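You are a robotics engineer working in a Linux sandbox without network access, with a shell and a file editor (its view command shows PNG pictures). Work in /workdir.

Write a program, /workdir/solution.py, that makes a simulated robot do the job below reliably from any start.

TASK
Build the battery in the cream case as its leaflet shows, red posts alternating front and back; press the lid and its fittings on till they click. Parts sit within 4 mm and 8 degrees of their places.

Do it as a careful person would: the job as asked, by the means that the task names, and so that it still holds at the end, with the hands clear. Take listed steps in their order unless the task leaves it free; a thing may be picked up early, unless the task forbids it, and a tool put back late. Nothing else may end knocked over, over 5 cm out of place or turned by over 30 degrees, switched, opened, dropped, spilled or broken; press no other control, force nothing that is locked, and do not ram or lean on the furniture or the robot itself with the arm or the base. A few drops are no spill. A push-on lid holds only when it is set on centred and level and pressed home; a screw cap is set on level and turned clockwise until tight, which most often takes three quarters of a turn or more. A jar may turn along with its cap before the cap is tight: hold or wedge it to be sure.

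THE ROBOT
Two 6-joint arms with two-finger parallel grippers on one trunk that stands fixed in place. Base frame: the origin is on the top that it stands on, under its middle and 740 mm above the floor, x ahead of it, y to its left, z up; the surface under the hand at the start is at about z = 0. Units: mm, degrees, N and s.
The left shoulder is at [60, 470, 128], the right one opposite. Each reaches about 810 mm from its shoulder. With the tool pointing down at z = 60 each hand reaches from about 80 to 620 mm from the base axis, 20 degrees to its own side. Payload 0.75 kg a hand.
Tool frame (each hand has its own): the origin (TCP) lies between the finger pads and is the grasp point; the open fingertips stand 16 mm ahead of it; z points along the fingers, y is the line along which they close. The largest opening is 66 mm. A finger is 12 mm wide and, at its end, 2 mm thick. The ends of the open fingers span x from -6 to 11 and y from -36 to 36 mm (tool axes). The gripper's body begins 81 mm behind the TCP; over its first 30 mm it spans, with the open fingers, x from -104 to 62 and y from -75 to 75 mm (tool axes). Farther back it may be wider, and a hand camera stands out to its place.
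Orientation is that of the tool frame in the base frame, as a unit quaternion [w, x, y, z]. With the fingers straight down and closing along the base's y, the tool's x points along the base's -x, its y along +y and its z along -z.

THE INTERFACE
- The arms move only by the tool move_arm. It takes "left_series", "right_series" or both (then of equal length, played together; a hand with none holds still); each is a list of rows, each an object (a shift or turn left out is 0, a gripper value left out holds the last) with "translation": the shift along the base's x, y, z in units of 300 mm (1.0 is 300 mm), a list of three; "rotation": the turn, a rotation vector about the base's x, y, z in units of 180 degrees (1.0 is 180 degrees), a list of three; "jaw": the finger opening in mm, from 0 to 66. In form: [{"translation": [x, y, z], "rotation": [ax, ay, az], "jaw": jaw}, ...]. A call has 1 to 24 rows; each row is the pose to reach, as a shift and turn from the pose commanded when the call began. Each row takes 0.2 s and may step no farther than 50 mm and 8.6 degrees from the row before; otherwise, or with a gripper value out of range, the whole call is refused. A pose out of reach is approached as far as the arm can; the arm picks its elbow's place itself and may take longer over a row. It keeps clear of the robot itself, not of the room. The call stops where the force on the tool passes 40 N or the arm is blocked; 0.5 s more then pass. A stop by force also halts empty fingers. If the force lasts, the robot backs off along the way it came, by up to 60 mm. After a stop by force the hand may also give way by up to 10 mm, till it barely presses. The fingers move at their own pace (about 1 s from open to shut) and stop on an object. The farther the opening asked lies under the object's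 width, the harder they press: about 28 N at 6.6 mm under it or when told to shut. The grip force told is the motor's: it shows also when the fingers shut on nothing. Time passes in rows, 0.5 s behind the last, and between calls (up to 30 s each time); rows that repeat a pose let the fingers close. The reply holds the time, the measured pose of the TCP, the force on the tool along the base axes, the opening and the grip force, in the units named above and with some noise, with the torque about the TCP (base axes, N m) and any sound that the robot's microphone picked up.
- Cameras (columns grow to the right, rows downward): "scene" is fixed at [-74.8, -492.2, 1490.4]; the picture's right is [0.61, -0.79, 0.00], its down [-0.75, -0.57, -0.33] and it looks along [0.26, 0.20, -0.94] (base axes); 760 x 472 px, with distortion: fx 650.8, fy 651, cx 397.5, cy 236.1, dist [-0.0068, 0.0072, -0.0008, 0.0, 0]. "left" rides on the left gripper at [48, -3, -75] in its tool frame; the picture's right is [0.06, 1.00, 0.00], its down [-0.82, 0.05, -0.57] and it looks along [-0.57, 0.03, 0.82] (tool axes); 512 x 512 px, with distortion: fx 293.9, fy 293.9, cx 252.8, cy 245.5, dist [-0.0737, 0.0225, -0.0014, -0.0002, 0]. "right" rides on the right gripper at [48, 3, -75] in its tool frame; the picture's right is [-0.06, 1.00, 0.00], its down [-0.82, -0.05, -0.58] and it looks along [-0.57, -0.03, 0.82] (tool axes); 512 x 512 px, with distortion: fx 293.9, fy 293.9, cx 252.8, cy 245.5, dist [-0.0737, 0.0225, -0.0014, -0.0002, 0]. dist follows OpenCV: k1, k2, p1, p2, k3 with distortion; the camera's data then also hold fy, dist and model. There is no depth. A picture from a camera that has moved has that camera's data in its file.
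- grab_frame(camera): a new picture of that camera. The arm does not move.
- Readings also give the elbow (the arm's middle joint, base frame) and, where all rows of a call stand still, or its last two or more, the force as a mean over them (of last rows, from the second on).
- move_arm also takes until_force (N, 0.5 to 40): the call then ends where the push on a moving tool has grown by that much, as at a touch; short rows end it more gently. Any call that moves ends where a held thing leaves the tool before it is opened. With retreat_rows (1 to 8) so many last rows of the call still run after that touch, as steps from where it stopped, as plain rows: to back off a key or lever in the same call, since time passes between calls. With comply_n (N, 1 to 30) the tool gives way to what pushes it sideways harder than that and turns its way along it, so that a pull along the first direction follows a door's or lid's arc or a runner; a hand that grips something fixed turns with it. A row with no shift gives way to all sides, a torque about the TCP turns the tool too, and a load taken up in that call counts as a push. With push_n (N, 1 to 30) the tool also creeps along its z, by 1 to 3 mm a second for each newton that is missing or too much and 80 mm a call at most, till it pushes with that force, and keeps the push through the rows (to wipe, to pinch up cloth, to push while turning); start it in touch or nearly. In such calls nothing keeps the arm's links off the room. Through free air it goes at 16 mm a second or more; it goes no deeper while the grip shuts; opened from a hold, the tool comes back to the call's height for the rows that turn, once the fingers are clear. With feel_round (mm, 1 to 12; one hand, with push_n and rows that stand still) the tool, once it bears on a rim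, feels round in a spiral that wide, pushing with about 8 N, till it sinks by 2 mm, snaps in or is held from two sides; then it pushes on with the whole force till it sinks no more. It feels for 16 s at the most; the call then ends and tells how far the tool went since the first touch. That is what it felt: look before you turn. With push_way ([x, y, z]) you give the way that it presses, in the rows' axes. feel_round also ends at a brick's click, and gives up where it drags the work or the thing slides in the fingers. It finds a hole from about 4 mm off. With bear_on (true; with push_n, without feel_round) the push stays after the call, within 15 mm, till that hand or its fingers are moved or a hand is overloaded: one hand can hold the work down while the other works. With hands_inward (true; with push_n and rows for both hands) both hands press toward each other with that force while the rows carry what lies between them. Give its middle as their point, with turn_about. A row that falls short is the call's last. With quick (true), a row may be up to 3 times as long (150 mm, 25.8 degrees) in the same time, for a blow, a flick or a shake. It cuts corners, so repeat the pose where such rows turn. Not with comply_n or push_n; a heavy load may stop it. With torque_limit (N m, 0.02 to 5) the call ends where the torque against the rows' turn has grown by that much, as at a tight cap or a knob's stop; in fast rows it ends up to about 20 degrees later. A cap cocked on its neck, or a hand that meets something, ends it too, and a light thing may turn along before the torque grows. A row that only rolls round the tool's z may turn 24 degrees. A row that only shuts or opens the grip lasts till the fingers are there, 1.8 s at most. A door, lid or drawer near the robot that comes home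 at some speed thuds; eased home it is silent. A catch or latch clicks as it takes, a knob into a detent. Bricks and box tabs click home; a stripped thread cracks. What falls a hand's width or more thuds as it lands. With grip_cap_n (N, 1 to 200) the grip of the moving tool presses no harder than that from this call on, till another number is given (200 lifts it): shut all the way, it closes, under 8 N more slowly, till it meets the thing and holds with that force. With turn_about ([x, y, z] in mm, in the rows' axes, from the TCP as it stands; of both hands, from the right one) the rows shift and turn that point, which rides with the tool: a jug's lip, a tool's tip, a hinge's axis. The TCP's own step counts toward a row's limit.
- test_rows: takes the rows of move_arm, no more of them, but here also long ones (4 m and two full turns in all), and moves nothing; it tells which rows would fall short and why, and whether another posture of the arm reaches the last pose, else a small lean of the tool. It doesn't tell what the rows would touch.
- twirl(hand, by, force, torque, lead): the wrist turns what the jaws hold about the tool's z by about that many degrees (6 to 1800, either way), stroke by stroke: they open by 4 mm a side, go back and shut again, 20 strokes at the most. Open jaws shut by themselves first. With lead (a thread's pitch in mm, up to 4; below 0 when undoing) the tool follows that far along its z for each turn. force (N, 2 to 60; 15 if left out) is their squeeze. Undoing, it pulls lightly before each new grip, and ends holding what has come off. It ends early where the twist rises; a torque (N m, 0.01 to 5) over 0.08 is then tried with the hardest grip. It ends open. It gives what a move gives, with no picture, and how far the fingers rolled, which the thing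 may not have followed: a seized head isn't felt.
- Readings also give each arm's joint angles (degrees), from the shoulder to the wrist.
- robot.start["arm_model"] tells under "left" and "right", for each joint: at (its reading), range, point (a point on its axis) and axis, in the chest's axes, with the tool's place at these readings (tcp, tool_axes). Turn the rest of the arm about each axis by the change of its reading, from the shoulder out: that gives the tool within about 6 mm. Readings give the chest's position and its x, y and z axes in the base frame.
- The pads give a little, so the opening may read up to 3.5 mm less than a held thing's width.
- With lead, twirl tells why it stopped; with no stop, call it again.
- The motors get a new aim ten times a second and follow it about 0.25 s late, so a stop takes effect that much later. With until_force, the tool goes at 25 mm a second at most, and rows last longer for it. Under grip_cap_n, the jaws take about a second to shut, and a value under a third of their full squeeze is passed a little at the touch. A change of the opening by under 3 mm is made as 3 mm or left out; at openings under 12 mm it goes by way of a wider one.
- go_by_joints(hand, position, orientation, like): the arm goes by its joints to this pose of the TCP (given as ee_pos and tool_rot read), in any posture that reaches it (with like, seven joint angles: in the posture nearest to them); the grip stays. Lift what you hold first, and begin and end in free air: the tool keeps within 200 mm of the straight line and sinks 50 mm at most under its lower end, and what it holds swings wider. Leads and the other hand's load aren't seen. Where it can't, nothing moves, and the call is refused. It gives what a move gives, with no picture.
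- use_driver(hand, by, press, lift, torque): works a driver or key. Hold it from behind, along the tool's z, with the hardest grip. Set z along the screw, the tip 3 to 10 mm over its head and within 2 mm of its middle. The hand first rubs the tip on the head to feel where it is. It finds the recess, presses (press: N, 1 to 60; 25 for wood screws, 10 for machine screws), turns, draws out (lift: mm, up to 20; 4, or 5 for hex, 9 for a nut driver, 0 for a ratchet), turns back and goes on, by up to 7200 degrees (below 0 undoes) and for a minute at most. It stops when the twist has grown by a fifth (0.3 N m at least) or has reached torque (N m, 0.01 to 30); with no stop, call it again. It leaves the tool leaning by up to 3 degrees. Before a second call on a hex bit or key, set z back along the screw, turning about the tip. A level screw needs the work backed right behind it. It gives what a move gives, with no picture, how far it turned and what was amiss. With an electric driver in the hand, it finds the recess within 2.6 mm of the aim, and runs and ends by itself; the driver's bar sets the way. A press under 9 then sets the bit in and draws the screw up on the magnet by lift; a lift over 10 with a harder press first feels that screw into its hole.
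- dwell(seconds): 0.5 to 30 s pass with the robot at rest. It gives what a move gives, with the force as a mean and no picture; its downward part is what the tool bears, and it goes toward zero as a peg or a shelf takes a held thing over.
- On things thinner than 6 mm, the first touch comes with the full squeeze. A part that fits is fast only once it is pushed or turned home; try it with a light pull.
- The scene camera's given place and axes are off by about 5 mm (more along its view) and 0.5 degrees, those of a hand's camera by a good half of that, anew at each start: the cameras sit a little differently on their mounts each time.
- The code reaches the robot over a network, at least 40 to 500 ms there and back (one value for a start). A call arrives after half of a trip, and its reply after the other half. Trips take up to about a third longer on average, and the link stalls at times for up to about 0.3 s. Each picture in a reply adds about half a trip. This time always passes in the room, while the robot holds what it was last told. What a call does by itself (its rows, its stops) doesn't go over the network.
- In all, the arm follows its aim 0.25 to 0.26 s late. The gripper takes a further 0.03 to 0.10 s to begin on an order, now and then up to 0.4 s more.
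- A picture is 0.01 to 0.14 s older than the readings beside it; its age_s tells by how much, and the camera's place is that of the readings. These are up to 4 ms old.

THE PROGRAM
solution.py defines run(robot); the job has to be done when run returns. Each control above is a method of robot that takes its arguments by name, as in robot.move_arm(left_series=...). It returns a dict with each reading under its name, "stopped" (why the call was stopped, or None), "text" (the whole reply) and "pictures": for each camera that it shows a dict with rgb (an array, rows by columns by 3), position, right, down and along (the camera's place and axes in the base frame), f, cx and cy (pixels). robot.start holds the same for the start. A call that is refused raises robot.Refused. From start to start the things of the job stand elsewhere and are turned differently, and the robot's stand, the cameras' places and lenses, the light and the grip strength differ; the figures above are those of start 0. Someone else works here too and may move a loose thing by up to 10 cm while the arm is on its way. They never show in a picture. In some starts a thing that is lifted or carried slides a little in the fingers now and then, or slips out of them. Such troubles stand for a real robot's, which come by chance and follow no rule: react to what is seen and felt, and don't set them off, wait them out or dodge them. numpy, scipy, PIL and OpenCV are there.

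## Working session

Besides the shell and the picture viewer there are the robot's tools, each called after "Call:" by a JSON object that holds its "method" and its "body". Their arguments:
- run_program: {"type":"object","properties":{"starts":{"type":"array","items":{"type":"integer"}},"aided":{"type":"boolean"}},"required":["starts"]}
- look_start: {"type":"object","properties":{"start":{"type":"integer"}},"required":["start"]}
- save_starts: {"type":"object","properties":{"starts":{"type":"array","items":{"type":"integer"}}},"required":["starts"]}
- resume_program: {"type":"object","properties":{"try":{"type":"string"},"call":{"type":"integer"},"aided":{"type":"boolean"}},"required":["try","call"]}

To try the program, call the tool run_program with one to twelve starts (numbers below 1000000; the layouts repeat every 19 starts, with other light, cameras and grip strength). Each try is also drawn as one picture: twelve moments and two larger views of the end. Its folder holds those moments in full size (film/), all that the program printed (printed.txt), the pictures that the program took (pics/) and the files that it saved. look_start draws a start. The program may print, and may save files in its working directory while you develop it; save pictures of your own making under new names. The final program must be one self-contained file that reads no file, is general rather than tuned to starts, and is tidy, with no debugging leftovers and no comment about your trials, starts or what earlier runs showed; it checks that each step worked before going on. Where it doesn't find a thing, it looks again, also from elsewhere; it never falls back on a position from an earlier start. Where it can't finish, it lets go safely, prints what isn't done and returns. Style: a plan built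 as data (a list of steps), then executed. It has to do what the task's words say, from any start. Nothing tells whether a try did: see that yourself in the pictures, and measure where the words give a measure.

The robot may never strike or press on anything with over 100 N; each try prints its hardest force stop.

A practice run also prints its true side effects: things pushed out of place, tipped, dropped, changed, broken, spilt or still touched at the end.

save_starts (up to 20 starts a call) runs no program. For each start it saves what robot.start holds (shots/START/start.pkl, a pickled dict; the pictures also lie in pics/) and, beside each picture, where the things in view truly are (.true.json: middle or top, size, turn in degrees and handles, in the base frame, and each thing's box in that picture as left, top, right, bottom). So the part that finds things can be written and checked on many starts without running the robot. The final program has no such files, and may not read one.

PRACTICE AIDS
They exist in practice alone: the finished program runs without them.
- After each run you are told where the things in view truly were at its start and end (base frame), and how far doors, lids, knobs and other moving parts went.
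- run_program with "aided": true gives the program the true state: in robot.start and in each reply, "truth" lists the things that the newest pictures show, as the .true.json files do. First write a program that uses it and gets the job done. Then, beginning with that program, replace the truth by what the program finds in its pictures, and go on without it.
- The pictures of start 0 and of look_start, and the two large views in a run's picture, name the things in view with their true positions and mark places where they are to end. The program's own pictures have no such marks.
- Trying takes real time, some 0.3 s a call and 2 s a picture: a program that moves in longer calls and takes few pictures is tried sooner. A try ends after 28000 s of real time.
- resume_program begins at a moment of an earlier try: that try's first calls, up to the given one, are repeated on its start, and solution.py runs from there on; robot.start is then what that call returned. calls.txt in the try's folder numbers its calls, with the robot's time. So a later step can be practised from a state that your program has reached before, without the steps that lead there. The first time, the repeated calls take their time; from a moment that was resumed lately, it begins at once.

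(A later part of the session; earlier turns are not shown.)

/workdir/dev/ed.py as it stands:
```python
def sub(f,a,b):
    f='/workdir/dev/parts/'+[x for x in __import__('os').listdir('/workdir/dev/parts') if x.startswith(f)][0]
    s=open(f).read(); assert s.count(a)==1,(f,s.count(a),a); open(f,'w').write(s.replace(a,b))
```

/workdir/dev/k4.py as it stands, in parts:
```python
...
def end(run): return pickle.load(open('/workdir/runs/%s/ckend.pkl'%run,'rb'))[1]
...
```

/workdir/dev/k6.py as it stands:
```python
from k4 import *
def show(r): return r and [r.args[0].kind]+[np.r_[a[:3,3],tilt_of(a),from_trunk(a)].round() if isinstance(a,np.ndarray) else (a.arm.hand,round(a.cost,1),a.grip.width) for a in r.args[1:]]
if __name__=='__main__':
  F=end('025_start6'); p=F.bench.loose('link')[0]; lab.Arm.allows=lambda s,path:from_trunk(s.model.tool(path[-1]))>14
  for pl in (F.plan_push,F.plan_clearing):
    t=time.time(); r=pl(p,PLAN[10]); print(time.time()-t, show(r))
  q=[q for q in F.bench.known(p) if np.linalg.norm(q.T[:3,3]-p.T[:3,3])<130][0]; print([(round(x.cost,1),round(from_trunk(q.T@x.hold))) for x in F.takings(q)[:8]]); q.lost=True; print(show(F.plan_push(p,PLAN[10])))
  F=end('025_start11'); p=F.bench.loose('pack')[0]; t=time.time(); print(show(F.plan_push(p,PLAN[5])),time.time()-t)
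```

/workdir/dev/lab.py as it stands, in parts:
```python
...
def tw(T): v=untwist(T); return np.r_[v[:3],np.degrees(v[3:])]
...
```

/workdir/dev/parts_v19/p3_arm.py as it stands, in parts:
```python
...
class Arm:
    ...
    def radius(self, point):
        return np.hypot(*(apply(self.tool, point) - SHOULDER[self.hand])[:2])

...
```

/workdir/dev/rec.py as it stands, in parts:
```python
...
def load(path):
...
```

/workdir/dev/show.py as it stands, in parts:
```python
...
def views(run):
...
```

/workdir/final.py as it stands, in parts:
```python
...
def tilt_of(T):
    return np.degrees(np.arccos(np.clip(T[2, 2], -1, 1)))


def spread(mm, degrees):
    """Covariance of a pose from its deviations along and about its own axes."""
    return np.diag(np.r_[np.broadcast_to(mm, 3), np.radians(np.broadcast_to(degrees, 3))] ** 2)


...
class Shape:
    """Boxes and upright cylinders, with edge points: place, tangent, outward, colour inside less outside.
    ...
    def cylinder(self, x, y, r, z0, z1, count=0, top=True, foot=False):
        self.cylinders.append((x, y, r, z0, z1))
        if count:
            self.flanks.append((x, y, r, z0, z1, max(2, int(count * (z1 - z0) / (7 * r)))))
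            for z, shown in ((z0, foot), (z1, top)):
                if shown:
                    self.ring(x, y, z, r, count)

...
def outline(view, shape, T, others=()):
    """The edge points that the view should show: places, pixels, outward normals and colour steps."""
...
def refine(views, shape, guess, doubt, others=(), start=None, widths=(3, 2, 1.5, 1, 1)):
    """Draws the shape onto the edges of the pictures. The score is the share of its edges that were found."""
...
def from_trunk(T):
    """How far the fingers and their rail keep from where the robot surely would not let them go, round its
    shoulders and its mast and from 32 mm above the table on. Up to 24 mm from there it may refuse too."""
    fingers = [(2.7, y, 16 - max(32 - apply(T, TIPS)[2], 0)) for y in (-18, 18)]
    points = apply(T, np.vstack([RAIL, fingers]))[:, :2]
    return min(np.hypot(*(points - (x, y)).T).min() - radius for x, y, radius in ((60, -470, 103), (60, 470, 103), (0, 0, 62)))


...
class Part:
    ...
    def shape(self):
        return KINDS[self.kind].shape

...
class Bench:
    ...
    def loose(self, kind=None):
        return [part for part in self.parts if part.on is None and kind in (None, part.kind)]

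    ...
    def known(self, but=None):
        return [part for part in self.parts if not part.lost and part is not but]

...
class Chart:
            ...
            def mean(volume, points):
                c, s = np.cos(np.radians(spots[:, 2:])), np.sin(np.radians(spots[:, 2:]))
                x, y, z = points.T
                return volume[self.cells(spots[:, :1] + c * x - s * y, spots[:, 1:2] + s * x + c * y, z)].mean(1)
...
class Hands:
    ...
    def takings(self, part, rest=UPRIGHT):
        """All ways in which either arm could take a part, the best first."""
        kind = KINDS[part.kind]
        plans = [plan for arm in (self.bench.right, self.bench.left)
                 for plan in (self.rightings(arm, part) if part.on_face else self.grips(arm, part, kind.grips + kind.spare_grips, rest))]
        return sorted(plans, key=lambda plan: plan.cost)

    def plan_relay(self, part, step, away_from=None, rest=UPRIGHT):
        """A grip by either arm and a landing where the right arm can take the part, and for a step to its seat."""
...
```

View /tmp/a.png

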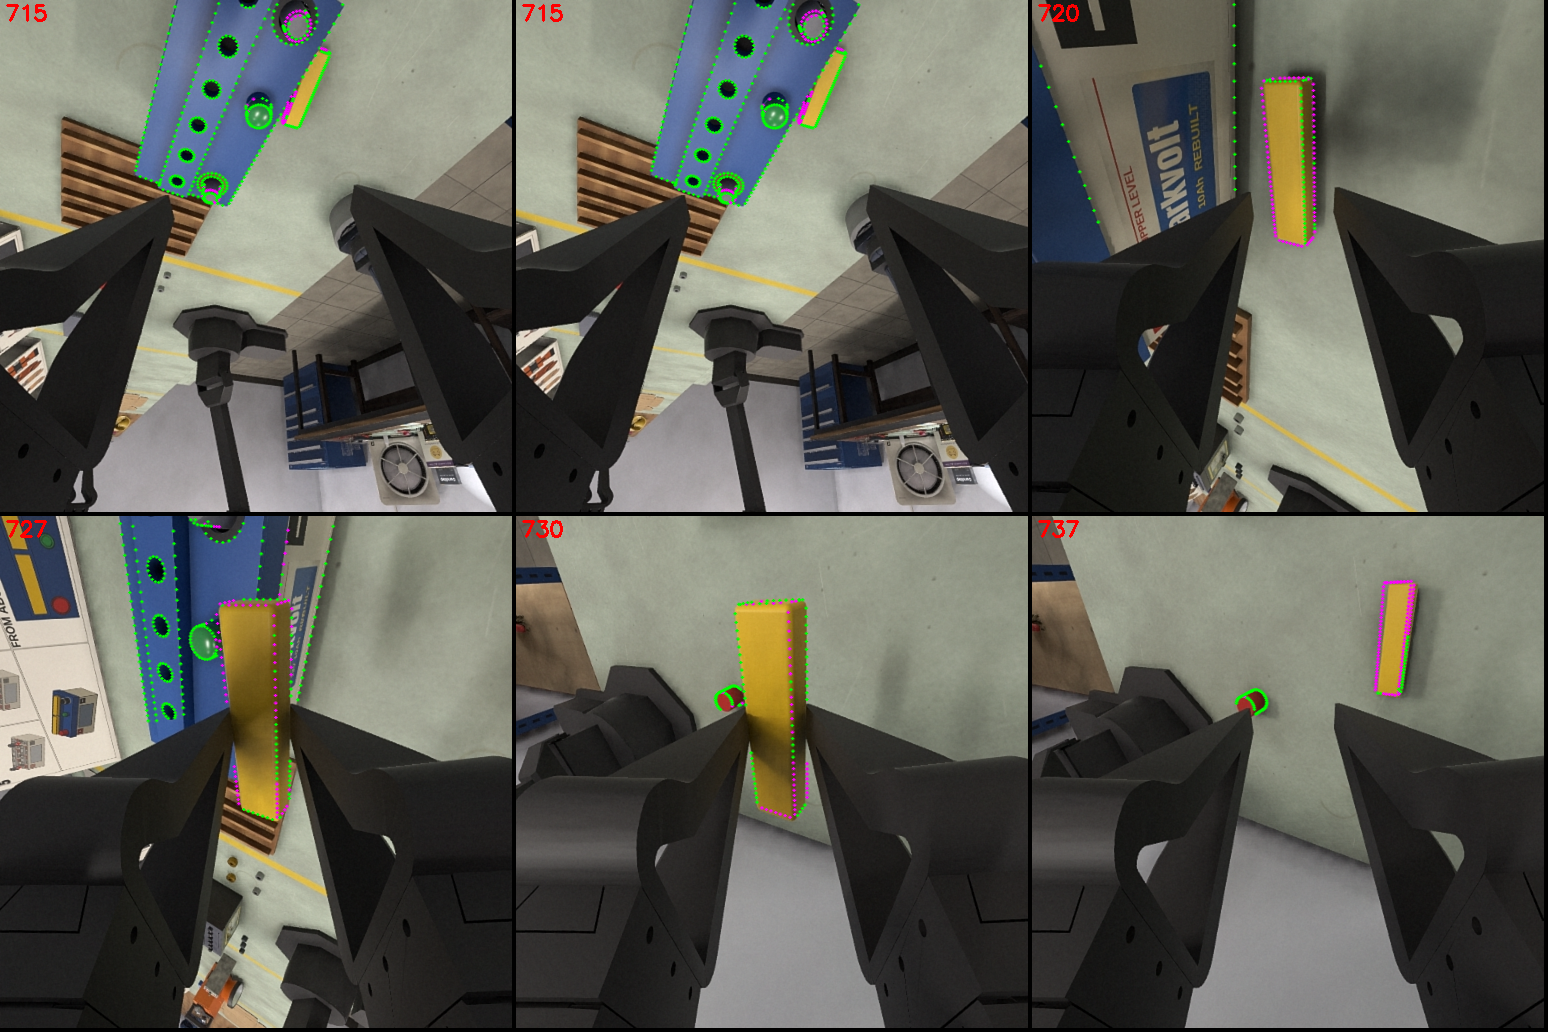

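```bash
cd /workdir/dev; cat parts/p2_vision.py parts/p4_shapes.py; cat crop.py
```

```text
# ---------------------------------------------------------------- shapes, as solids and as edges to be seen

ANY = np.zeros(3)
BRIGHT = np.array([.577, .577, .577])
RED = np.array([.816, -.408, -.408])
GREEN = np.array([-.408, .816, -.408])
BLUE = np.array([-.707, 0, .707])


class Shape:
    """Boxes and upright cylinders, with edge points: place, tangent, outward, colour inside less outside.
    The tint is that colour step along the silhouette."""

    def __init__(self, tint=ANY):
        self.tint = tint
        self.boxes, self.cylinders, self.flanks, self.edges = [], [], [], []

    def edge(self, points, tangent, outward, hue):
        self.edges.append(np.hstack(np.broadcast_arrays(points, tangent, outward, hue)))

    def line(self, a, b, outward, gap, hue=ANY):
        a, b = np.array(a, float), np.array(b, float)
        length = np.linalg.norm(b - a)
        share = np.linspace(0, 1, max(int(length / gap), 2) + 2)[1:-1, None]
        self.edge(a + share * (b - a), (b - a) / length, outward, hue)

    def frame(self, x0, x1, y0, y1, z, gap, hue=ANY):
        for x, y, side in ((x0, y0, -1), (x1, y1, 1)):
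            self.line((x0, y, z), (x1, y, z), (0, side, 0), gap, hue)
            self.line((x, y0, z), (x, y1, z), (side, 0, 0), gap, hue)

    def ring(self, x, y, z, r, count, hue=ANY):
        a = (np.arange(count) + .5) * 2 * np.pi / count
        outward = np.c_[np.cos(a), np.sin(a), 0 * a]
        self.edge(outward * r + (x, y, z), np.c_[-np.sin(a), np.cos(a), 0 * a], outward, hue)

    def box(self, x0, x1, y0, y1, z0, z1, gap=None, top=ANY, foot=True):
        self.boxes.append(((x0, y0, z0), (x1, y1, z1)))
        if gap:
            self.frame(x0, x1, y0, y1, z1, gap, top)
            if foot:
                self.frame(x0, x1, y0, y1, z0, gap)
            for x in (x0, x1):
                for y in (y0, y1):
                    self.line((x, y, z0), (x, y, z1), (x - (x0 + x1) / 2, y - (y0 + y1) / 2, 0), gap)

    def cylinder(self, x, y, r, z0, z1, count=0, top=True, foot=False):
        self.cylinders.append((x, y, r, z0, z1))
        if count:
            self.flanks.append((x, y, r, z0, z1, max(2, int(count * (z1 - z0) / (7 * r)))))
            for z, shown in ((z0, foot), (z1, top)):
                if shown:
                    self.ring(x, y, z, r, count)

    def distance(self, points):
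        """How far each point lies outside the solids; below 0 within."""
        gaps = []
        if self.boxes:
            B = np.array(self.boxes, float)
            gaps.append(np.maximum(B[:, 0] - points[:, None], points[:, None] - B[:, 1]))
        if self.cylinders:
            C, z = np.array(self.cylinders, float), points[:, 2:]
            side = np.linalg.norm(points[:, None, :2] - C[:, :2], axis=2) - C[:, 2]
            gaps.append(np.stack([side, np.maximum(C[:, 3] - z, z - C[:, 4]), side * 0 - 1e3], 2))
        gaps = np.concatenate(gaps, 1)
        return (np.linalg.norm(gaps.clip(0), axis=2) + gaps.max(2).clip(None, 0)).min(1)

    def edge_points(self, eye):
        rows = list(self.edges)
        for x, y, r, z0, z1, count in self.flanks:
            distance = np.hypot(eye[0] - x, eye[1] - y)
            if distance > 1.5 * r:
                for a in np.arctan2(eye[1] - y, eye[0] - x) + np.arccos(r / distance) * np.array([-1, 1]):
                    row = np.tile([x + r * np.cos(a), y + r * np.sin(a), 0, 0, 0, 1, np.cos(a), np.sin(a), 0, 0, 0, 0], (count, 1))
                    row[:, 2] = np.linspace(z0, z1, count + 2)[1:-1]
                    rows.append(row)
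        return np.vstack(rows)

    def hides(self, eye, points, grow=-.2, reach=1.):
        """Whether a solid lies on the ray from the eye to each point (farther, with a reach over 1)."""
        D = points - eye
        D = np.where(abs(D) < 1e-9, 1e-9, D)
        hidden = np.zeros(len(points), bool)
        if self.boxes:
            B = np.array(self.boxes, float)
            a, b = (B[:, 0] - grow - eye) / D[:, None], (B[:, 1] + grow - eye) / D[:, None]
            enter, leave = np.minimum(a, b).max(2), np.maximum(a, b).min(2)
            hidden |= ((enter < leave) & (enter < reach) & (leave > 0)).any(1)
        if self.cylinders:
            C = np.array(self.cylinders, float)
            e = eye[:2] - C[:, :2]
            A, B = (D[:, :2] ** 2).sum(1)[:, None], D[:, :2] @ e.T
            square = B * B - A * ((e * e).sum(1) - (C[:, 2] + grow) ** 2)
            root = np.sqrt(np.maximum(square, 0))
            a, b = (C[:, 3] - grow - eye[2]) / D[:, 2:], (C[:, 4] + grow - eye[2]) / D[:, 2:]
            enter = np.maximum((-B - root) / A, np.minimum(a, b))
            leave = np.minimum((root - B) / A, np.maximum(a, b))
            hidden |= ((square > 0) & (enter < leave) & (enter < reach) & (leave > 0)).any(1)
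        return hidden


# A finger in sections along the tool's z: z, x from, x to, and its inner and outer y beyond half the opening.
FINGER = [(16, -3, 8.5, 0, 2), (0, -9, 14, 1.5, 11), (-20, -17, 20, 3.5, 19), (-45, -26, 30, 6, 26), (-62, -26, 30, 7, 26)]


class View:
    """A picture with its lens and the camera's true pose."""

    def __init__(self, picture, T):
        self.T, self.q, self.hand, self.labels = T, None, None, None
        self.rgb = picture['rgb']
        self.size = np.array(self.rgb.shape[1::-1])
        self.focal = np.array([picture['f'], picture.get('fy', picture['f'])])
        self.centre = np.array([picture['cx'], picture['cy']])
        self.lens = np.array(picture['dist'], float)
        self.masked = np.zeros(self.rgb.shape[:2], np.uint8)

    def project(self, points):
        """Pixels of points given in the camera's frame."""
        z = np.maximum(points[..., 2], 1.)
        x, y = points[..., 0] / z, points[..., 1] / z
        r = np.minimum(x * x + y * y, 4)
        k1, k2, p1, p2, k3 = self.lens
        gain = 1 + r * (k1 + r * (k2 + r * k3))
        return self.centre + self.focal * np.stack([x * gain + 2 * p1 * x * y + p2 * (r + 2 * x * x),
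                                                    y * gain + p1 * (r + 2 * y * y) + 2 * p2 * x * y], -1)

    def pixels(self, points):
        return self.project(apply(inv(self.T), points))

    def rays(self, pixels):
        K = np.array([[self.focal[0], 0, self.centre[0]], [0, self.focal[1], self.centre[1]], [0, 0, 1]])
        flat = cv2.undistortPoints(np.array(pixels, float).reshape(-1, 1, 2), K, self.lens).reshape(-1, 2)
        return np.c_[flat, np.ones(len(flat))] @ self.T[:3, :3].T

    def on_level(self, pixels, z):
        rays = self.rays(pixels)
        return self.T[:3, 3] + rays * (z - self.T[2, 3]) / np.minimum(rays[:, 2:], -.05)

    def shows(self, pixels):
        u, v = np.moveaxis(np.clip(np.round(pixels), 0, self.size - 1).astype(int), -1, 0)
        return (pixels > 3).all(-1) & (pixels < self.size - 4).all(-1) & (self.masked[v, u] == 0)

    def mask_fingers(self, eye, width, margin):
        for side in (-1, 1):
            for pair in zip(FINGER, FINGER[1:]):
                corners = [(x, side * (width / 2 + y), z) for z, x0, x1, y0, y1 in pair for x in (x0, x1) for y in (y0, y1)]
                corners = apply(inv(eye), corners)
                pixels = self.project(corners) if corners[:, 2].min() > 25 else self.centre + .9 * self.focal * corners[:, :2] / np.maximum(corners[:, 2:], 3)
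                cv2.fillConvexPoly(self.masked, cv2.convexHull(np.round(pixels).astype(np.int32)), 1)
        self.masked = cv2.dilate(self.masked, cv2.getStructuringElement(cv2.MORPH_ELLIPSE, (2 * margin + 1,) * 2))


def sample(image, pixels):
    grid = pixels.reshape(len(pixels), -1, 2).astype(np.float32)
    found = cv2.remap(image, grid[..., 0], grid[..., 1], cv2.INTER_LINEAR, borderMode=cv2.BORDER_REPLICATE)
    return found.reshape(pixels.shape[:-1] + image.shape[2:]).astype(np.float32)


# ---------------------------------------------------------------- fitting a shape to pictures

def outline(view, shape, T, others=()):
    """The edge points that the view should show: places, pixels, outward normals and colour steps."""
    seen = inv(view.T) @ T
    eye = inv(seen)[:3, 3]
    rows = shape.edge_points(eye)
    points = apply(seen, rows[:, :3])
    rows = rows[(points[:, 2] > 20) & view.shows(view.project(points))]
    rows = rows[~shape.hides(eye, rows[:, :3])]
    for other, where in others:
        relative = inv(where) @ T
        rows = rows[~other.hides(apply(relative, eye), apply(relative, rows[:, :3]), grow=.7)]
    ray = rows[:, :3] - eye
    across = np.cross(ray / np.linalg.norm(ray, axis=1, keepdims=True), rows[:, 3:6])
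    length = np.linalg.norm(across, axis=1)
    rows, across = rows[length > .2], (across / (length[:, None] + 1e-9))[length > .2]
    places, hues = rows[:, :3], rows[:, 9:]
    across *= np.where((across * rows[:, 6:9]).sum(1) < 0, -1, 1)[:, None]
    before, behind = (shape.hides(eye, places + step * across, grow=0, reach=9.) for step in (.4, -.4))
    rim = (before != behind) & ~hues.any(1)
    hues = np.where(rim[:, None], shape.tint, hues)
    across[rim & before] *= -1
    pixels = view.project(apply(seen, places))
    along = view.project(apply(seen, places + .1 * rows[:, 3:6])) - pixels
    normals = np.c_[along[:, 1], -along[:, 0]] / (np.linalg.norm(along, axis=1, keepdims=True) + 1e-12)
    normals *= np.sign(((view.project(apply(seen, places + .1 * across)) - pixels) * normals).sum(1))[:, None]
    return places, pixels, normals, hues


def nearest_steps(view, pixels, normals, hues, width):
    """For each edge point, how far along its normal the picture has a fitting step, and how clear that is."""
    offsets = np.arange(-int(2 * width) - 2, int(2 * width) + 2.1, .5)
    grid = pixels[:, None] + offsets[:, None] * normals[:, None]
    along = np.c_[-normals[:, 1], normals[:, 0]][:, None]
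    colours = cv2.GaussianBlur(sum(sample(view.rgb, grid + k * along) for k in (-1, 0, 1)) / 3, (7, 1), 1.2)
    steps = (colours[:, :-4] - colours[:, 4:]) / 2
    strength = np.where(hues.any(1)[:, None], (steps * hues[:, None]).sum(2), np.linalg.norm(steps, axis=2))
    a, b, c = strength[:, :-2], strength[:, 1:-1], strength[:, 2:]
    contrast = np.maximum(b, 0) / (colours[:, 3:-3].mean(2) + 30)
    merit = ((b >= a) & (b > c) & (contrast > .012)) * contrast / (contrast + .05) * np.exp(-.5 * (offsets[3:-3] / width) ** 2)
    best = np.arange(len(merit)), merit.argmax(1)
    a, b, c, contrast = a[best], b[best], c[best], contrast[best]
    return (offsets[3:-3][best[1]] + .25 * (a - c) / np.minimum(a - 2 * b + c, -1e-6),
            (merit[best] > 0) * contrast / (contrast + .03))


class Fit:
    def __init__(self, T, covariance, score, count):
        self.T, self.covariance, self.score, self.count = T, covariance, score, count
        self.evidence = (score - .35) * count


def refine(views, shape, guess, doubt, others=(), start=None, widths=(3, 2, 1.5, 1, 1)):
    """Draws the shape onto the edges of the pictures. The score is the share of its edges that were found."""
    T, firm = guess if start is None else start, np.linalg.inv(doubt)
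    for width in widths:
        found = []
        for view in views:
            places, pixels, normals, hues = outline(view, shape, T, others)
            if len(places):
                seen = inv(view.T) @ T
                slope = np.stack([((view.project(apply(seen, places + .01 * axis)) - pixels) * normals).sum(1) / .01
                                  for axis in np.eye(3)], 1)
                found.append(np.column_stack([slope, np.cross(places, slope), *nearest_steps(view, pixels, normals, hues, width)]))
        if sum(map(len, found)) < 8:
            return Fit(guess, doubt, 0, 0)
        found = np.vstack(found)
        J, offset, clear = found[:, :6], found[:, 6], found[:, 7]
        step, pull = np.zeros(6), firm @ untwist(inv(guess) @ T)
        for _ in range(3):
            weight = clear / (1 + ((offset - J @ step) / (.6 * width)) ** 2) ** 2
            H = J.T @ (weight[:, None] * J) + firm
            step = np.linalg.solve(H, J.T @ (weight * offset) - pull)
        T = T @ twist(step)
    return Fit(T, np.linalg.inv(H), (clear * (abs(offset - J @ step) < 1)).mean(), len(found))


def search(views, shape, guess, doubt, others=(), tries=1200, seed=0):
    """Tries many poses around a guess, coarse to fine, and gives the one whose edges lie best."""
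    rng, edges = np.random.default_rng(seed), []
    for view in views:
        places, _, normals, hues = outline(view, shape, guess, others)
        chosen = rng.permutation(len(places))[:int(140 / len(views) ** .6)]
        if len(chosen) >= 8:
            edges.append((view, places[chosen], normals[chosen].astype(np.float32), hues[chosen].astype(np.float32)))
    root, middle, scatter, best = np.linalg.cholesky(doubt), np.zeros(6), np.eye(6), np.zeros((1, 6))
    for blur in (3, 2, 1.5, 1) if edges else ():
        draws = middle + rng.standard_normal((tries, 6)) @ scatter.T
        draws[0] = middle
        moves, steps = draws @ root.T, []
        turns = Rotation.from_rotvec(moves[:, 3:]).as_matrix().transpose(0, 2, 1)
        for view, places, normals, hues in edges:
            image = cv2.GaussianBlur(view.rgb.astype(np.float32), (0, 0), blur)
            scale = blur / 8 / (image @ np.full((3, 1), 1 / 3, np.float32) + 30)
            pixels = view.project(apply(inv(view.T) @ guess, places @ turns + moves[:, None, :3]).astype(np.float32))
            du, dv = (sample(cv2.Sobel(image, -1, *order) * scale, pixels) for order in ((1, 0), (0, 1)))
            inward = -du * normals[:, :1] - dv * normals[:, 1:]
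            askew = np.linalg.norm(dv * normals[:, :1] - du * normals[:, 1:], axis=2)
            steps.append(np.where(hues.any(1), (inward * hues).sum(2) - .3 * askew, np.linalg.norm(inward, axis=2) - askew).clip(0))
        steps = np.hstack(steps)
        best = draws[np.argsort(.004 * (draws ** 2).sum(1) - (steps / (steps + .06)).mean(1))[:15]]
        middle = best[:3].mean(0)
        scatter = np.linalg.cholesky(.04 * (best - middle).T @ (best - middle) + .03 * scatter @ scatter.T + 1e-6 * np.eye(6))
    return guess @ twist(root @ best[0])


def locate(views, shape, guess, doubt, others=(), good=.6, searches=2, widths=(3, 2, 1.5, 1, 1)):
    """Refines a guess and, while that fits badly, searches around it."""
    best = refine(views, shape, guess, doubt, others, widths=widths)
    for seed in range(searches):
        if best.score >= good:
            break
        start = search(views[-4:], shape, guess, doubt, others, seed=seed)
        best = max(best, refine(views, shape, guess, doubt, others, start), key=lambda fit: fit.score)
    return best


# ---------------------------------------------------------------- the battery's parts
# Each frame has its origin under the part's middle. The case's x runs from + to -; its label faces -y.

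CELL_X = (np.arange(6) - 2.5) * 28
POST_Y = 22


def case_shape():
    shape = Shape()
    shape.box(-85.3, 85.3, -40.8, 40.8, 0, 92)
    shape.frame(-85.3, 85.3, -40.8, 40.8, 92, 4, BRIGHT)
    shape.frame(-85.3, 85.3, -40.8, 40.8, 0, 8)
    for x in (-85.3, 85.3):
        for y in (-40.8, 40.8):
            shape.line((x, y, 0), (x, y, 92), (x, y, 0), 8)
    for x in CELL_X:
        shape.frame(x - 12.55, x + 12.55, -38.1, 38.1, 92, 4.5, -BRIGHT)
    return shape


def pack_shape():
    """The red post is at -y."""
    shape = Shape()
    shape.box(-11.5, 11.5, -36, 36, 0, 70)
    shape.box(-10.1, 10.1, -37, 37, 0, 73)
    shape.frame(-11.5, 11.5, -36, 36, 0, 3.5)
    for side in (-1, 1):
        for x in (-11.5, 11.5):
            shape.line((x, 36 * side, 0), (x, 36 * side, 70), (x, 36 * side, 0), 6)
        y = side * POST_Y
        shape.box(-11, 11, y - 6, y + 6, 70, 78)
        shape.box(-11.5, 11.5, y - 7, y + 7, 77.8, 82.8)
        shape.frame(-11.5, 11.5, y - 7, y + 7, 82.8, 2.7)
        if side < 0:
            shape.frame(-11.5, 11.5, y - 7, y + 7, 77.8, 2.7, RED)
        shape.cylinder(0, y, 6.8, 82.8, 87.8)
        shape.ring(0, y, 87.8, 6.8, 14)
        shape.cylinder(0, y, 4, 87.8, 102.5, 14)
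    return shape


def link_shape():
    shape = Shape()
    shape.box(-23, 23, -8.5, 8.5, 0, 10, 2.5)
    for x in (-14, 14):
        shape.ring(x, 0, 10, 5, 22)
    return shape


def pillar_shape():
    shape = Shape()
    shape.cylinder(0, 0, 7.7, 0, 19, 24, top=False, foot=True)
    shape.cylinder(0, 0, 7.4, 19, 38, 24)
    shape.cylinder(0, 0, 5.7, 38, 40)
    shape.ring(0, 0, 40, 5.7, 14)
    shape.ring(0, 0, 0, 5, 18, -BRIGHT)
    return shape


def lid_shape():
    """The red ring is at -x; both rings are at -y."""
    shape = Shape(BLUE)
    shape.box(-89, 89, -44.5, 44.5, 0, 26.9, 5)
    shape.box(-84, 84, -4, 22, 26.9, 39, 5, foot=False)
    shape.cylinder(14, -26, 9, 26.9, 37, 18)
    shape.ring(14, -26, 37, 5.5, 16, -BRIGHT)
    for x in CELL_X:
        shape.ring(x, 9, 39, 5.8, 16, -BRIGHT)
    shape.ring(-70, -POST_Y, 27.2, 13.4, 24, RED)
    shape.ring(-70, -POST_Y, 27.2, 9.6, 20, -RED)
    shape.ring(70, -POST_Y, 27.2, 13.4, 24, -BLUE)
    return shape


def eye_shape():
    shape = Shape((-.55, .58, -.6))
    shape.cylinder(0, 0, 4.7, 0, 8, 14, top=False, foot=True)
    shape.cylinder(0, 0, 8.3, 8, 17, 30, foot=True)
    return shape


def strip_shape():
    shape = Shape((.4, .25, -.88))
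    shape.box(-39, 39, -9, 9, 8, 20, 2.5)
    for x in (-28, 0, 28):
        shape.cylinder(x, 0, 5, 0, 8)
    return shape


def cap_shape(tint, radius):
    shape = Shape(tint)
    shape.cylinder(0, 0, radius, 0, 23, 36, foot=True)
    shape.ring(0, 0, 0, 8.6, 28)
    return shape
"""crop.py RUN kind calls: crops round the held/nearest part of a kind, plain above and drawn below"""
from show import *
V=views(sys.argv[1]); kind=sys.argv[2]; k=float(os.environ.get('K',2)); R=int(os.environ.get('R',75)); A=[];B=[]
for c in map(int,sys.argv[3:]):
    n=min(V,key=lambda n:abs(n-c)); v=V[n]
    P=[(not held,np.linalg.norm(T[:3,3]-apply(v.T@inv(v.eye),(0,0,30))),T) for kd,T,lost,on,held in v.parts if kd==kind and T is not None]; T=min(P,key=lambda p:p[:2])[2]
    u=v.pixels(apply(T,KINDS[kind].middle)).clip(R,511-R).astype(int); sl=np.s_[int((u[1]-R)*k):int((u[1]+R)*k),int((u[0]-R)*k):int((u[0]+R)*k)]
    im=np.ascontiguousarray(draw(v,[(KINDS[kind].shape,T)],k,crop=False)[sl]); cv2.putText(im,str(n),(5,20),0,.6,(255,255,0),2); B.append(im)
    A.append(cv2.resize(np.array(v.rgb),None,fx=k,fy=k,interpolation=cv2.INTER_CUBIC)[sl])
save(vcat([hcat(A),hcat(B)]) if os.environ.get('BOTH') else hcat(B))
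```

```bash
cd /workdir/dev; K=3 R=95 BOTH=1 timeout 200 python3 crop.py 040_start45 strip 720 737 740
```

```text
(no output)
```

View /tmp/a.png

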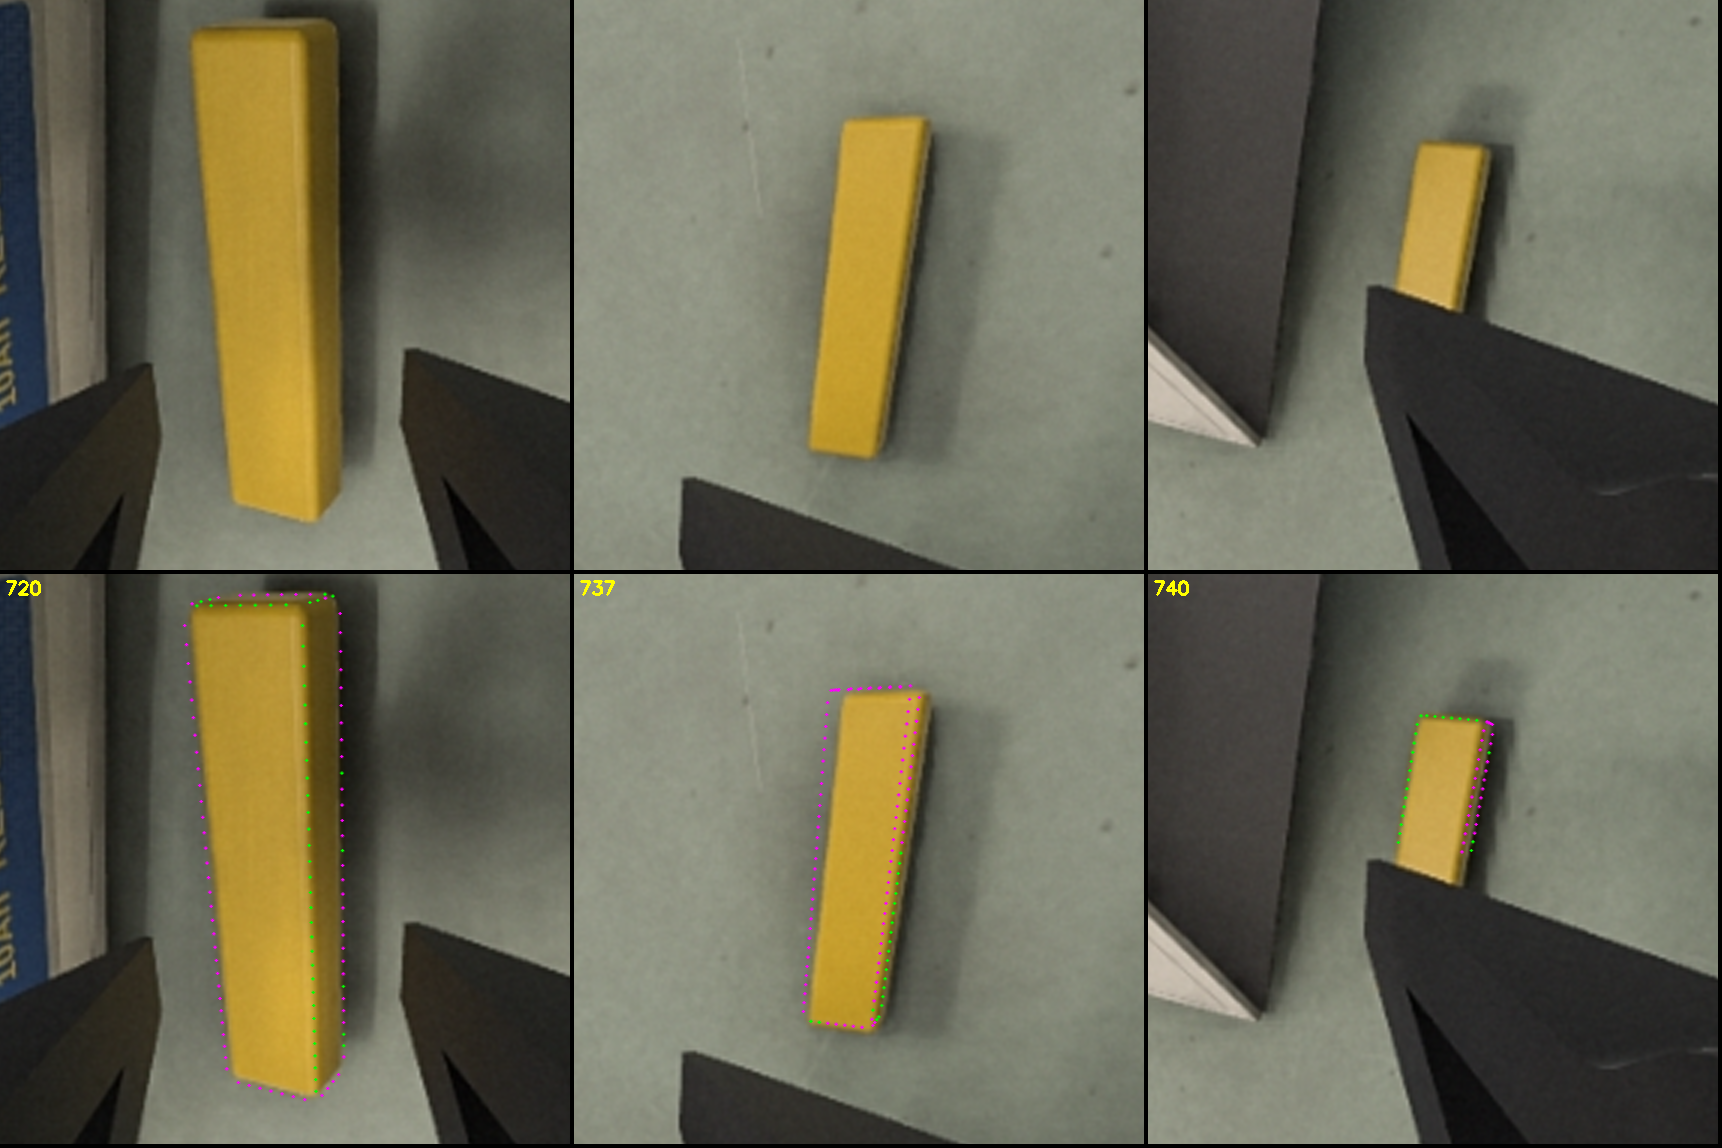

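```bash
cd /workdir/dev; cp -r parts parts_v40; cat parts/p8_scout.py
```

```text
# ---------------------------------------------------------------- looking round

SIGHT = np.array([-np.sin(.19), 0, np.cos(.19)])  # in the tool's frame, the middle of the view past the fingers
LOOK_HEIGHT = 185


class Scout(Hands):
    """Finds the case, calibrates the arms on it and finds the loose parts."""

    def __init__(self, bench):
        super().__init__(bench)
        self.mats, self.rounds = {}, 0

    def viewpoint(self, arm, point, distance, R):
        """The tool's pose, with the axes R, from which its camera has a point in the clear; None where it is unsafe."""
        T = pose(R, point - R @ (distance * SIGHT + arm.model.eye[:3, 3]))
        if strain(arm, T) < 1.2 and apply(T, OPEN_HAND[:, :3])[:, 2].min() > LOOK_HEIGHT - 16:
            if room(OPEN_HAND, T, self.bench.fixtures).min() > 19:
                return T
        return None

    def looks(self, arm, poses):
        """A picture from each of these poses to which there is a free way."""
        for T in poses:
            try:
                self.travel(arm, T, 66)
            except Trouble:
                self.rise(arm)
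            else:
                yield arm.look()

    def survey_poses(self, arm, near=None):
        """Poses that show an arm's half of the bench, or what is near a point, in rows that fan out from its
        shoulder. The rows lie otherwise in each round."""
        poses, azimuths = [], range(-18, 110, 20) if arm.hand == 'right' else range(-30, -100, -22)
        for i, azimuth in enumerate(np.array(azimuths) + (7 * self.rounds + 10) % 20 - 10):
            for radius, lean in ((215, -24), (290, -6), (375, 2), (450, 14), (520, 28))[::(-1) ** i]:
                x, y, _ = SHOULDER[arm.hand] + rz(np.radians(azimuth)) @ (radius, 0, 0)
                T = pose(pointing(azimuth, lean), (x, y, 225))
                if strain(arm, T) < 2 and room(OPEN_HAND, T, self.bench.fixtures).min() > 19:
                    if near is None or np.linalg.norm((apply(T, (0, 0, 200)) - near)[:2]) < 210:
                        poses.append(T)
        return poses

    def seek_case(self):
        """Looks over the middle of the bench, then everywhere, till a picture shows the open case."""
        arm, case = self.bench.right, self.bench.case
        elsewhere = sorted(self.survey_poses(arm), key=lambda T: abs(T[1, 3] + 200) + abs(T[0, 3] - 230))
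        for view in self.looks(arm, [pose(pointing(55, -4), (235, -215, 290))] + elsewhere):
            fit = find_case(view)
            if fit.score > .68:
                return self.bench.put(case, place(*apply(fit.T, (0, 0, 92))[:2], 0, yaw_of(fit.T)))
        raise Trouble('the case is not to be seen')

    def telling_poses(self, arm, distances, count):
        """The poses from which the case tells most about an arm's errors, in a short round."""
        options, T = [], self.bench.case.T
        for yaw, lean, roll, distance in itertools.product(range(-165 + 11 * self.rounds % 30, 180, 30), (-18, 0, 20, 40, 55), (-22, 0, 22), distances):
            tool = self.viewpoint(arm, apply(T, (0, 0, 92)), distance, pointing(yaw, lean) @ rx(np.radians(roll)))
            if tool is not None:
                J = np.c_[arm.model.sensitivity(arm.model.joints(tool), T), -np.eye(6)[:, [0, 1, 5]]]
                options.append((tool, J, spread(.3 * (distance / 200) ** 2, .15 * distance / 200)))
        covariance, chosen = np.diag(np.r_[np.zeros(42), 25, 25, .01]), []
        covariance[:42, :42] = arm.model.covariance
        while options and len(chosen) < count:
            tool, J, noise = options.pop(int(np.argmax([np.linalg.slogdet(J @ covariance @ J.T + noise)[1] - np.linalg.slogdet(noise)[1]
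                                                        for _, J, noise in options])))
            covariance = covariance - covariance @ J.T @ np.linalg.solve(J @ covariance @ J.T + noise, J @ covariance)
            chosen.append(tool)
        tour, q = [], arm.q
        while chosen:
            tour.append(chosen.pop(int(np.argmin([abs(arm.model.joints(tool) - q).max() for tool in chosen]))))
            q = arm.model.joints(tour[-1])
        return tour

    def calibrate(self, arm, doubt, distances, count):
        """Fits an arm's errors to many views of the case, and gives those views; none where they disagree."""
        case, guess, sightings, views, agreed = self.bench.case, self.bench.case.T, {}, [], set()
        arm.model.forget()
        prior = arm.model.errors, arm.model.covariance

        def sight(view):
            view.T = arm.model.tool(view.q) @ arm.model.eye
            fit = sight_case(view, case.T)
            if fit.score < .6 or fit.count < 100:
                return agreed
            fit = refine([view], case.shape, fit.T, carried(spread(20, 10), place(z=92)), widths=(1, 1))
            seen = inv(view.T) @ fit.T
            sightings[view] = view.q, seen, .3 * fit.covariance + carried(spread(.2, .05), inv(seen))
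            case.T, misfits = arm.model.solve(prior, sightings.values(), guess, doubt)
            note('  sighting', round(fit.score, 2), misfits.round(0))
            return {view for view, misfit in zip(sightings, misfits) if misfit < 150}

        for view in self.looks(arm, self.telling_poses(arm, distances, count)):
            views.append(view)
            agreed = sight(view)
            if len(views) > 5 and agreed.isdisjoint(views[-4:]):
                break
        for view in views:
            if view not in agreed:
                agreed = sight(view)
        if len(agreed) < .65 * count:
            arm.model.forget()
            self.rounds += 1
            return []
        return views

    def case_stayed(self):
        """Whether the case is where it was; if not, it is found anew."""
        before = self.bench.case.T
        self.seek_case()
        return min(np.linalg.norm(apply(inv(before) @ self.bench.case.T @ place(yaw=turn), (80, 0, 0)) - (80, 0, 0)) for turn in (0, 180)) < 3

    def read_label(self, views):
        """Turns the case's frame so that its label is at the front, if need be after a look at both long sides."""
        arm, case = self.bench.right, self.bench.case
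        for side in (-1, 1):
            if abs(label_side(views, case.T)) < .3:
                face, outward = apply(case.T, (0, 41 * side, 55)), side * case.T[:3, 1]
                tools = [self.viewpoint(arm, face, distance, pointing(yaw, lean))
                         for yaw in range(-180, 180, 20) for lean in (-30, -15, 0, 15, 30) for distance in (250, 320)]
                tools = sorted((T for T in tools if T is not None), key=lambda T: outward @ T[:3, :3] @ SIGHT)
                views = views + list(self.looks(arm, tools[:4:3]))
        note('label', label_side(views, case.T))
        if label_side(views, case.T) < 0:
            case.T = case.T @ place(yaw=180)

    def prepare(self):
        bench, left, right = self.bench, self.bench.left, self.bench.right
        for arm in (left, right):
            arm.anchor(HOME[arm.hand])
        views = {}
        for _ in range(4):
            if not views.get(right):
                self.seek_case()
                views[right] = self.calibrate(right, spread((30, 30, .01), (.01, .01, 15)), (190, 250), 12)
            if views[right]:
                views[left] = self.calibrate(left, spread(.05, .02), (250, 320, 400, 480), 10)
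                views[left] += self.looks(left, self.survey_poses(left) if views[left] else ())
                if not self.case_stayed():
                    views[right] = views[left] = []
                if views[left]:
                    break
        else:
            raise Trouble('the arms could not be calibrated on the case')
        views = views[right] + views[left] + list(self.looks(right, self.survey_poses(right)))
        for view in views:
            model = (left if view.hand == 'left' else right).model
            view.T = model.tool(view.q) @ model.eye
        self.mats = {hand: mat_colour([view for view in views if view.hand == hand]) for hand in SHOULDER}
        self.read_label(views)
        self.take_stock(views, True)

    def look_round(self, near=None):
        """Takes stock anew near a point, or of the whole bench."""
        self.rounds += 1
        arms = [self.bench.left] * bool(near is None or near[1] > 0) + [self.bench.right]
        views = [view for arm in arms for view in self.looks(arm, self.survey_poses(arm, near))]
        self.take_stock(views, near is None)

    def find_lost(self):
        """Looks for what is lost: where it last was, then all over the bench."""
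        for part in self.bench.loose():
            if part.lost and part.T is not None:
                self.look_round(part.T[:3, 3])
        for _ in range(2):
            if any(part.lost for part in self.bench.loose()):
                self.look_round()

    def take_stock(self, views, whole):
        """Checks the loose parts that these pictures show, and looks in them for those that are lost."""
        bench, chart = self.bench, Chart(views, self.mats)
        if whole:
            bench.measure(chart)
        for part in bench.known():
            showing = chart.best_views(KINDS[part.kind], part.T, within=520)
            if part.on is None and len(showing) > 2:
                fit = bench.fit(part, part.T, showing, 2)
                if bench.likeness(part, fit.T, showing) > .42:
                    bench.put(part, fit.T)
                elif fit.count > 140:
                    note('stock: lost', part.kind, fit.score, fit.count)
                    bench.lose(part)
        for fallen in (False, True):
            for name, kind in KINDS.items():
                missing = [part for part in bench.loose(name) if part.lost]
                if missing:
                    self.find(chart, missing, kind.falls if fallen else [UPRIGHT])
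        for part in bench.known(bench.case):
            part.T = shifted(part.T, z=-min(apply(part.T, KINDS[part.kind].points)[:, 2].min() + .3, 0))
        if whole:
            bench.measure(chart)
        bench.note_strays(chart)

    def find(self, chart, missing, rests):
        """Gives lost parts of one kind the places where the chart and the pictures' edges agree on such a part."""
        bench, kind = self.bench, KINDS[missing[0].kind]
        free = ~chart.covered(bench.obstacles(), 2) & (chart.floor[..., 1] < bench.tape + 150 * (kind is KINDS['pack']))
        options = heapq.merge(*(chart.candidates(kind, rest, free) for rest in rests), key=lambda option: -option[0])
        for merit, T in itertools.islice(options, 2 * len(missing) + 14):
            part, views, last = missing[0], chart.best_views(kind, T), missing[0].T
            if part.kind == 'case' and T[:3, 0] @ last[:3, 0] < 0:
                T = T @ place(yaw=180)
            if views and not bench.is_taken(part.kind, T):
                fits = []
                for twin in [UPRIGHT] + [twin for twin in kind.twins if tilt_of(T @ twin) < 120]:
                    bench.put(part, T @ twin)
                    fits.append(bench.fit(part, part.T, views, 6, .72 if part.kind == 'case' else .58))
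                bench.lose(part)
                fit, part.T = max(fits, key=lambda fit: fit.evidence), last
                score = bench.likeness(part, fit.T, views)
                note('   find', part.kind, round(merit, 2), round(score, 2), fit.count, tw(fit.T))
                if score + .35 * merit > .69 and not bench.is_taken(part.kind, fit.T):
                    bench.put(missing.pop(0), fit.T)
                    free &= ~chart.covered([part.solid], 2)
                    if not missing:
                        return
```

```bash
cd /workdir/dev; python3 - <<'E'
from ed import sub
sub('p2','''    The tint is that colour step along the silhouette."""

    def __init__(self, tint=ANY):
        self.tint = tint
''','''    The tint is that colour step along the silhouette; level edges are rounded with a radius."""

    def __init__(self, tint=ANY, radius=0.):
        self.tint, self.radius = tint, radius
''')
sub('p2','''    across[rim & before] *= -1
''','''    across[rim & before] *= -1
    places = places + across * (shape.radius * rim * (1 - np.hypot(*across[:, :2].T) - abs(across[:, 2])))[:, None]
''')
E
cat > r1.py <<'E'
from show import *
import collections
R=(0,.5,1,1.5,2,3); S=collections.defaultdict(list)
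for run in sys.argv[1:]:
    V=views(run); cnt=collections.Counter()
    for n,v in V.items():
        for kd,T,lost,on,held in v.parts:
            if T is None or lost or on or kd in('case','pack') or np.linalg.norm(T[:3,3]-v.T[:3,3])>170 or cnt[kd,held]>7: continue
            sh=KINDS[kd].shape; sh.radius=0
            if len(outline(v,sh,T)[0])<30: continue
            cnt[kd,held]+=1; row=[]
            for sh.radius in R: row.append(refine([v],sh,T,spread((1.5,1.5,.6),.7)).score)
            if max(row)>.35: S[kd,held].append(row)
    del V
for k in sorted(S): a=np.array(S[k]); print(k,len(a),a.mean(0).round(3),np.percentile(a,10,axis=0).round(2))
E
timeout 550 python3 r1.py 040_start45 040_start43 040_start48 040_start52 040_start56 040_start63
```

```text
('black cap', False) 21 [0.58 0.62 0.65 0.66 0.66 0.6 ] [0.46 0.48 0.53 0.53 0.54 0.49]
('black cap', True) 31 [0.61 0.63 0.63 0.61 0.57 0.46] [0.47 0.5  0.51 0.46 0.46 0.29]
('eye', False) 19 [0.63 0.6  0.57 0.51 0.45 0.39] [0.54 0.5  0.48 0.38 0.36 0.29]
('eye', True) 5 [0.58 0.55 0.41 0.34 0.33 0.3 ] [0.51 0.47 0.38 0.24 0.23 0.21]
('lid', False) 12 [0.79 0.8  0.78 0.74 0.71 0.68] [0.75 0.76 0.75 0.71 0.67 0.65]
('lid', True) 48 [0.79 0.79 0.76 0.72 0.68 0.66] [0.76 0.76 0.72 0.68 0.64 0.62]
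('link', False) 47 [0.74 0.75 0.73 0.71 0.7  0.68] [0.67 0.67 0.66 0.63 0.63 0.59]
('link', True) 48 [0.7  0.7  0.69 0.65 0.63 0.59] [0.59 0.59 0.6  0.58 0.55 0.51]
('pillar', False) 34 [0.6  0.59 0.57 0.55 0.52 0.5 ] [0.49 0.49 0.48 0.46 0.41 0.39]
('pillar', True) 48 [0.65 0.62 0.56 0.52 0.5  0.46] [0.57 0.54 0.47 0.41 0.41 0.38]
('red cap', False) 10 [0.72 0.72 0.72 0.71 0.65 0.6 ] [0.61 0.6  0.6  0.59 0.46 0.42]
('red cap', True) 27 [0.57 0.6  0.61 0.57 0.53 0.47] [0.45 0.47 0.48 0.47 0.41 0.31]
('strip', False) 32 [0.65 0.69 0.71 0.72 0.71 0.7 ] [0.41 0.55 0.58 0.66 0.65 0.58]
('strip', True) 48 [0.67 0.67 0.67 0.66 0.62 0.51] [0.61 0.61 0.61 0.57 0.51 0.44]
```

```bash
cd /workdir/dev; python3 - <<'E'
from ed import sub
sub('p4','''    shape = Shape((.4, .25, -.88))
    shape.box(-39, 39, -9, 9, 8, 20, 2.5)
    for x in (-28, 0, 28):
        shape.cylinder(x, 0, 5, 0, 8)''','''    shape = Shape((.4, .25, -.88), 1.3)
    shape.box(-39, 39, -9, 9, 8, 20, 2.5)
    for x in (-28, 0, 28):
        shape.cylinder(x, 0, 5, 0, 8, 16, top=False, foot=True)''')
sub('p4','shape = Shape(tint)','shape = Shape(tint, .8)')
E
sed -i 's/^R=(0,.5,1,1.5,2,3)/R=(0,.8,1.3)/; s/kd in(.case.,.pack.)/kd!="strip"/' r1.py; timeout 300 python3 r1.py 040_start45 040_start43 040_start48 040_start52 040_start56 040_start63
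cat > r2.py <<'E'
from k4 import *
from k6 import show
for run in ('040_start42','040_start80','040_start61'):
    print(os.popen("grep -n 'relay pillar\|push' ../runs/%s/notes.txt"%run).read())
F=end('040_start61'); p=F.bench.loose('pillar')[0]; print(tw(p.T),len(p.tried))
G=F.takings(p); print(len(G),[(round(g.cost,1),round(from_trunk(p.T@g.hold)),round(tilt_of(g.hold))) for g in G[:30]])
print([(q.kind,q.T[:2,3].round()) for q in F.bench.known(p) if np.linalg.norm(q.T[:3,3]-p.T[:3,3])<200])
t=time.time(); r=F.plan_relay(p,PLAN[12]); print(show(r),time.time()-t)
L=load('/workdir/runs/040_start61/log.pkl')
print([(i,r['text'][-90:]) for i,(n,k,r) in enumerate(L) if n=='test_rows' and 690<i<715])
E
timeout 250 python3 r2.py
```

```text
('strip', False) 32 [0.65 0.7  0.72] [0.39 0.54 0.61]
('strip', True) 48 [0.67 0.67 0.67] [0.61 0.6  0.62]
279: 575  795   push link [  64.04 -347.97   -0.27   -0.14   -0.02   41.09] [  77.48 -330.3    21.  ] [  44.61 -292.62   21.  ] 145.0
329: 757 1013   relay pillar [ 116.11 -363.76   -0.27   -0.23    0.01   -0.  ] right 15 150 [  40. -152.    0.    0.    0.  120.]

278: 587  929   push link [  64.35 -348.68   -0.24   -0.3    -0.07   40.88] [  77.83 -331.04   21.03] [  45.11 -293.24   21.03] 145.0
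331: 777 1189   relay pillar [ 116.21 -364.82   -0.23   -0.46    0.26   -0.  ] right 15 150 [ 376. -296.    0.    0.    0.  180.]

299: 617 1040   push link [  64.42 -348.03   -0.27    0.08   -0.04   40.79] [  77.96 -330.46   21.03] [  45.29 -292.6    21.03] 145.0

[ -42.68 -503.57    0.12    0.04    0.02   -0.  ] 0
0 []
[]
None 0.9777908325195312
[]/workdir/dev/r2.py:4: SyntaxWarning: invalid escape sequence '\|'
  print(os.popen("grep -n 'relay pillar\|push' ../runs/%s/notes.txt"%run).read())
```

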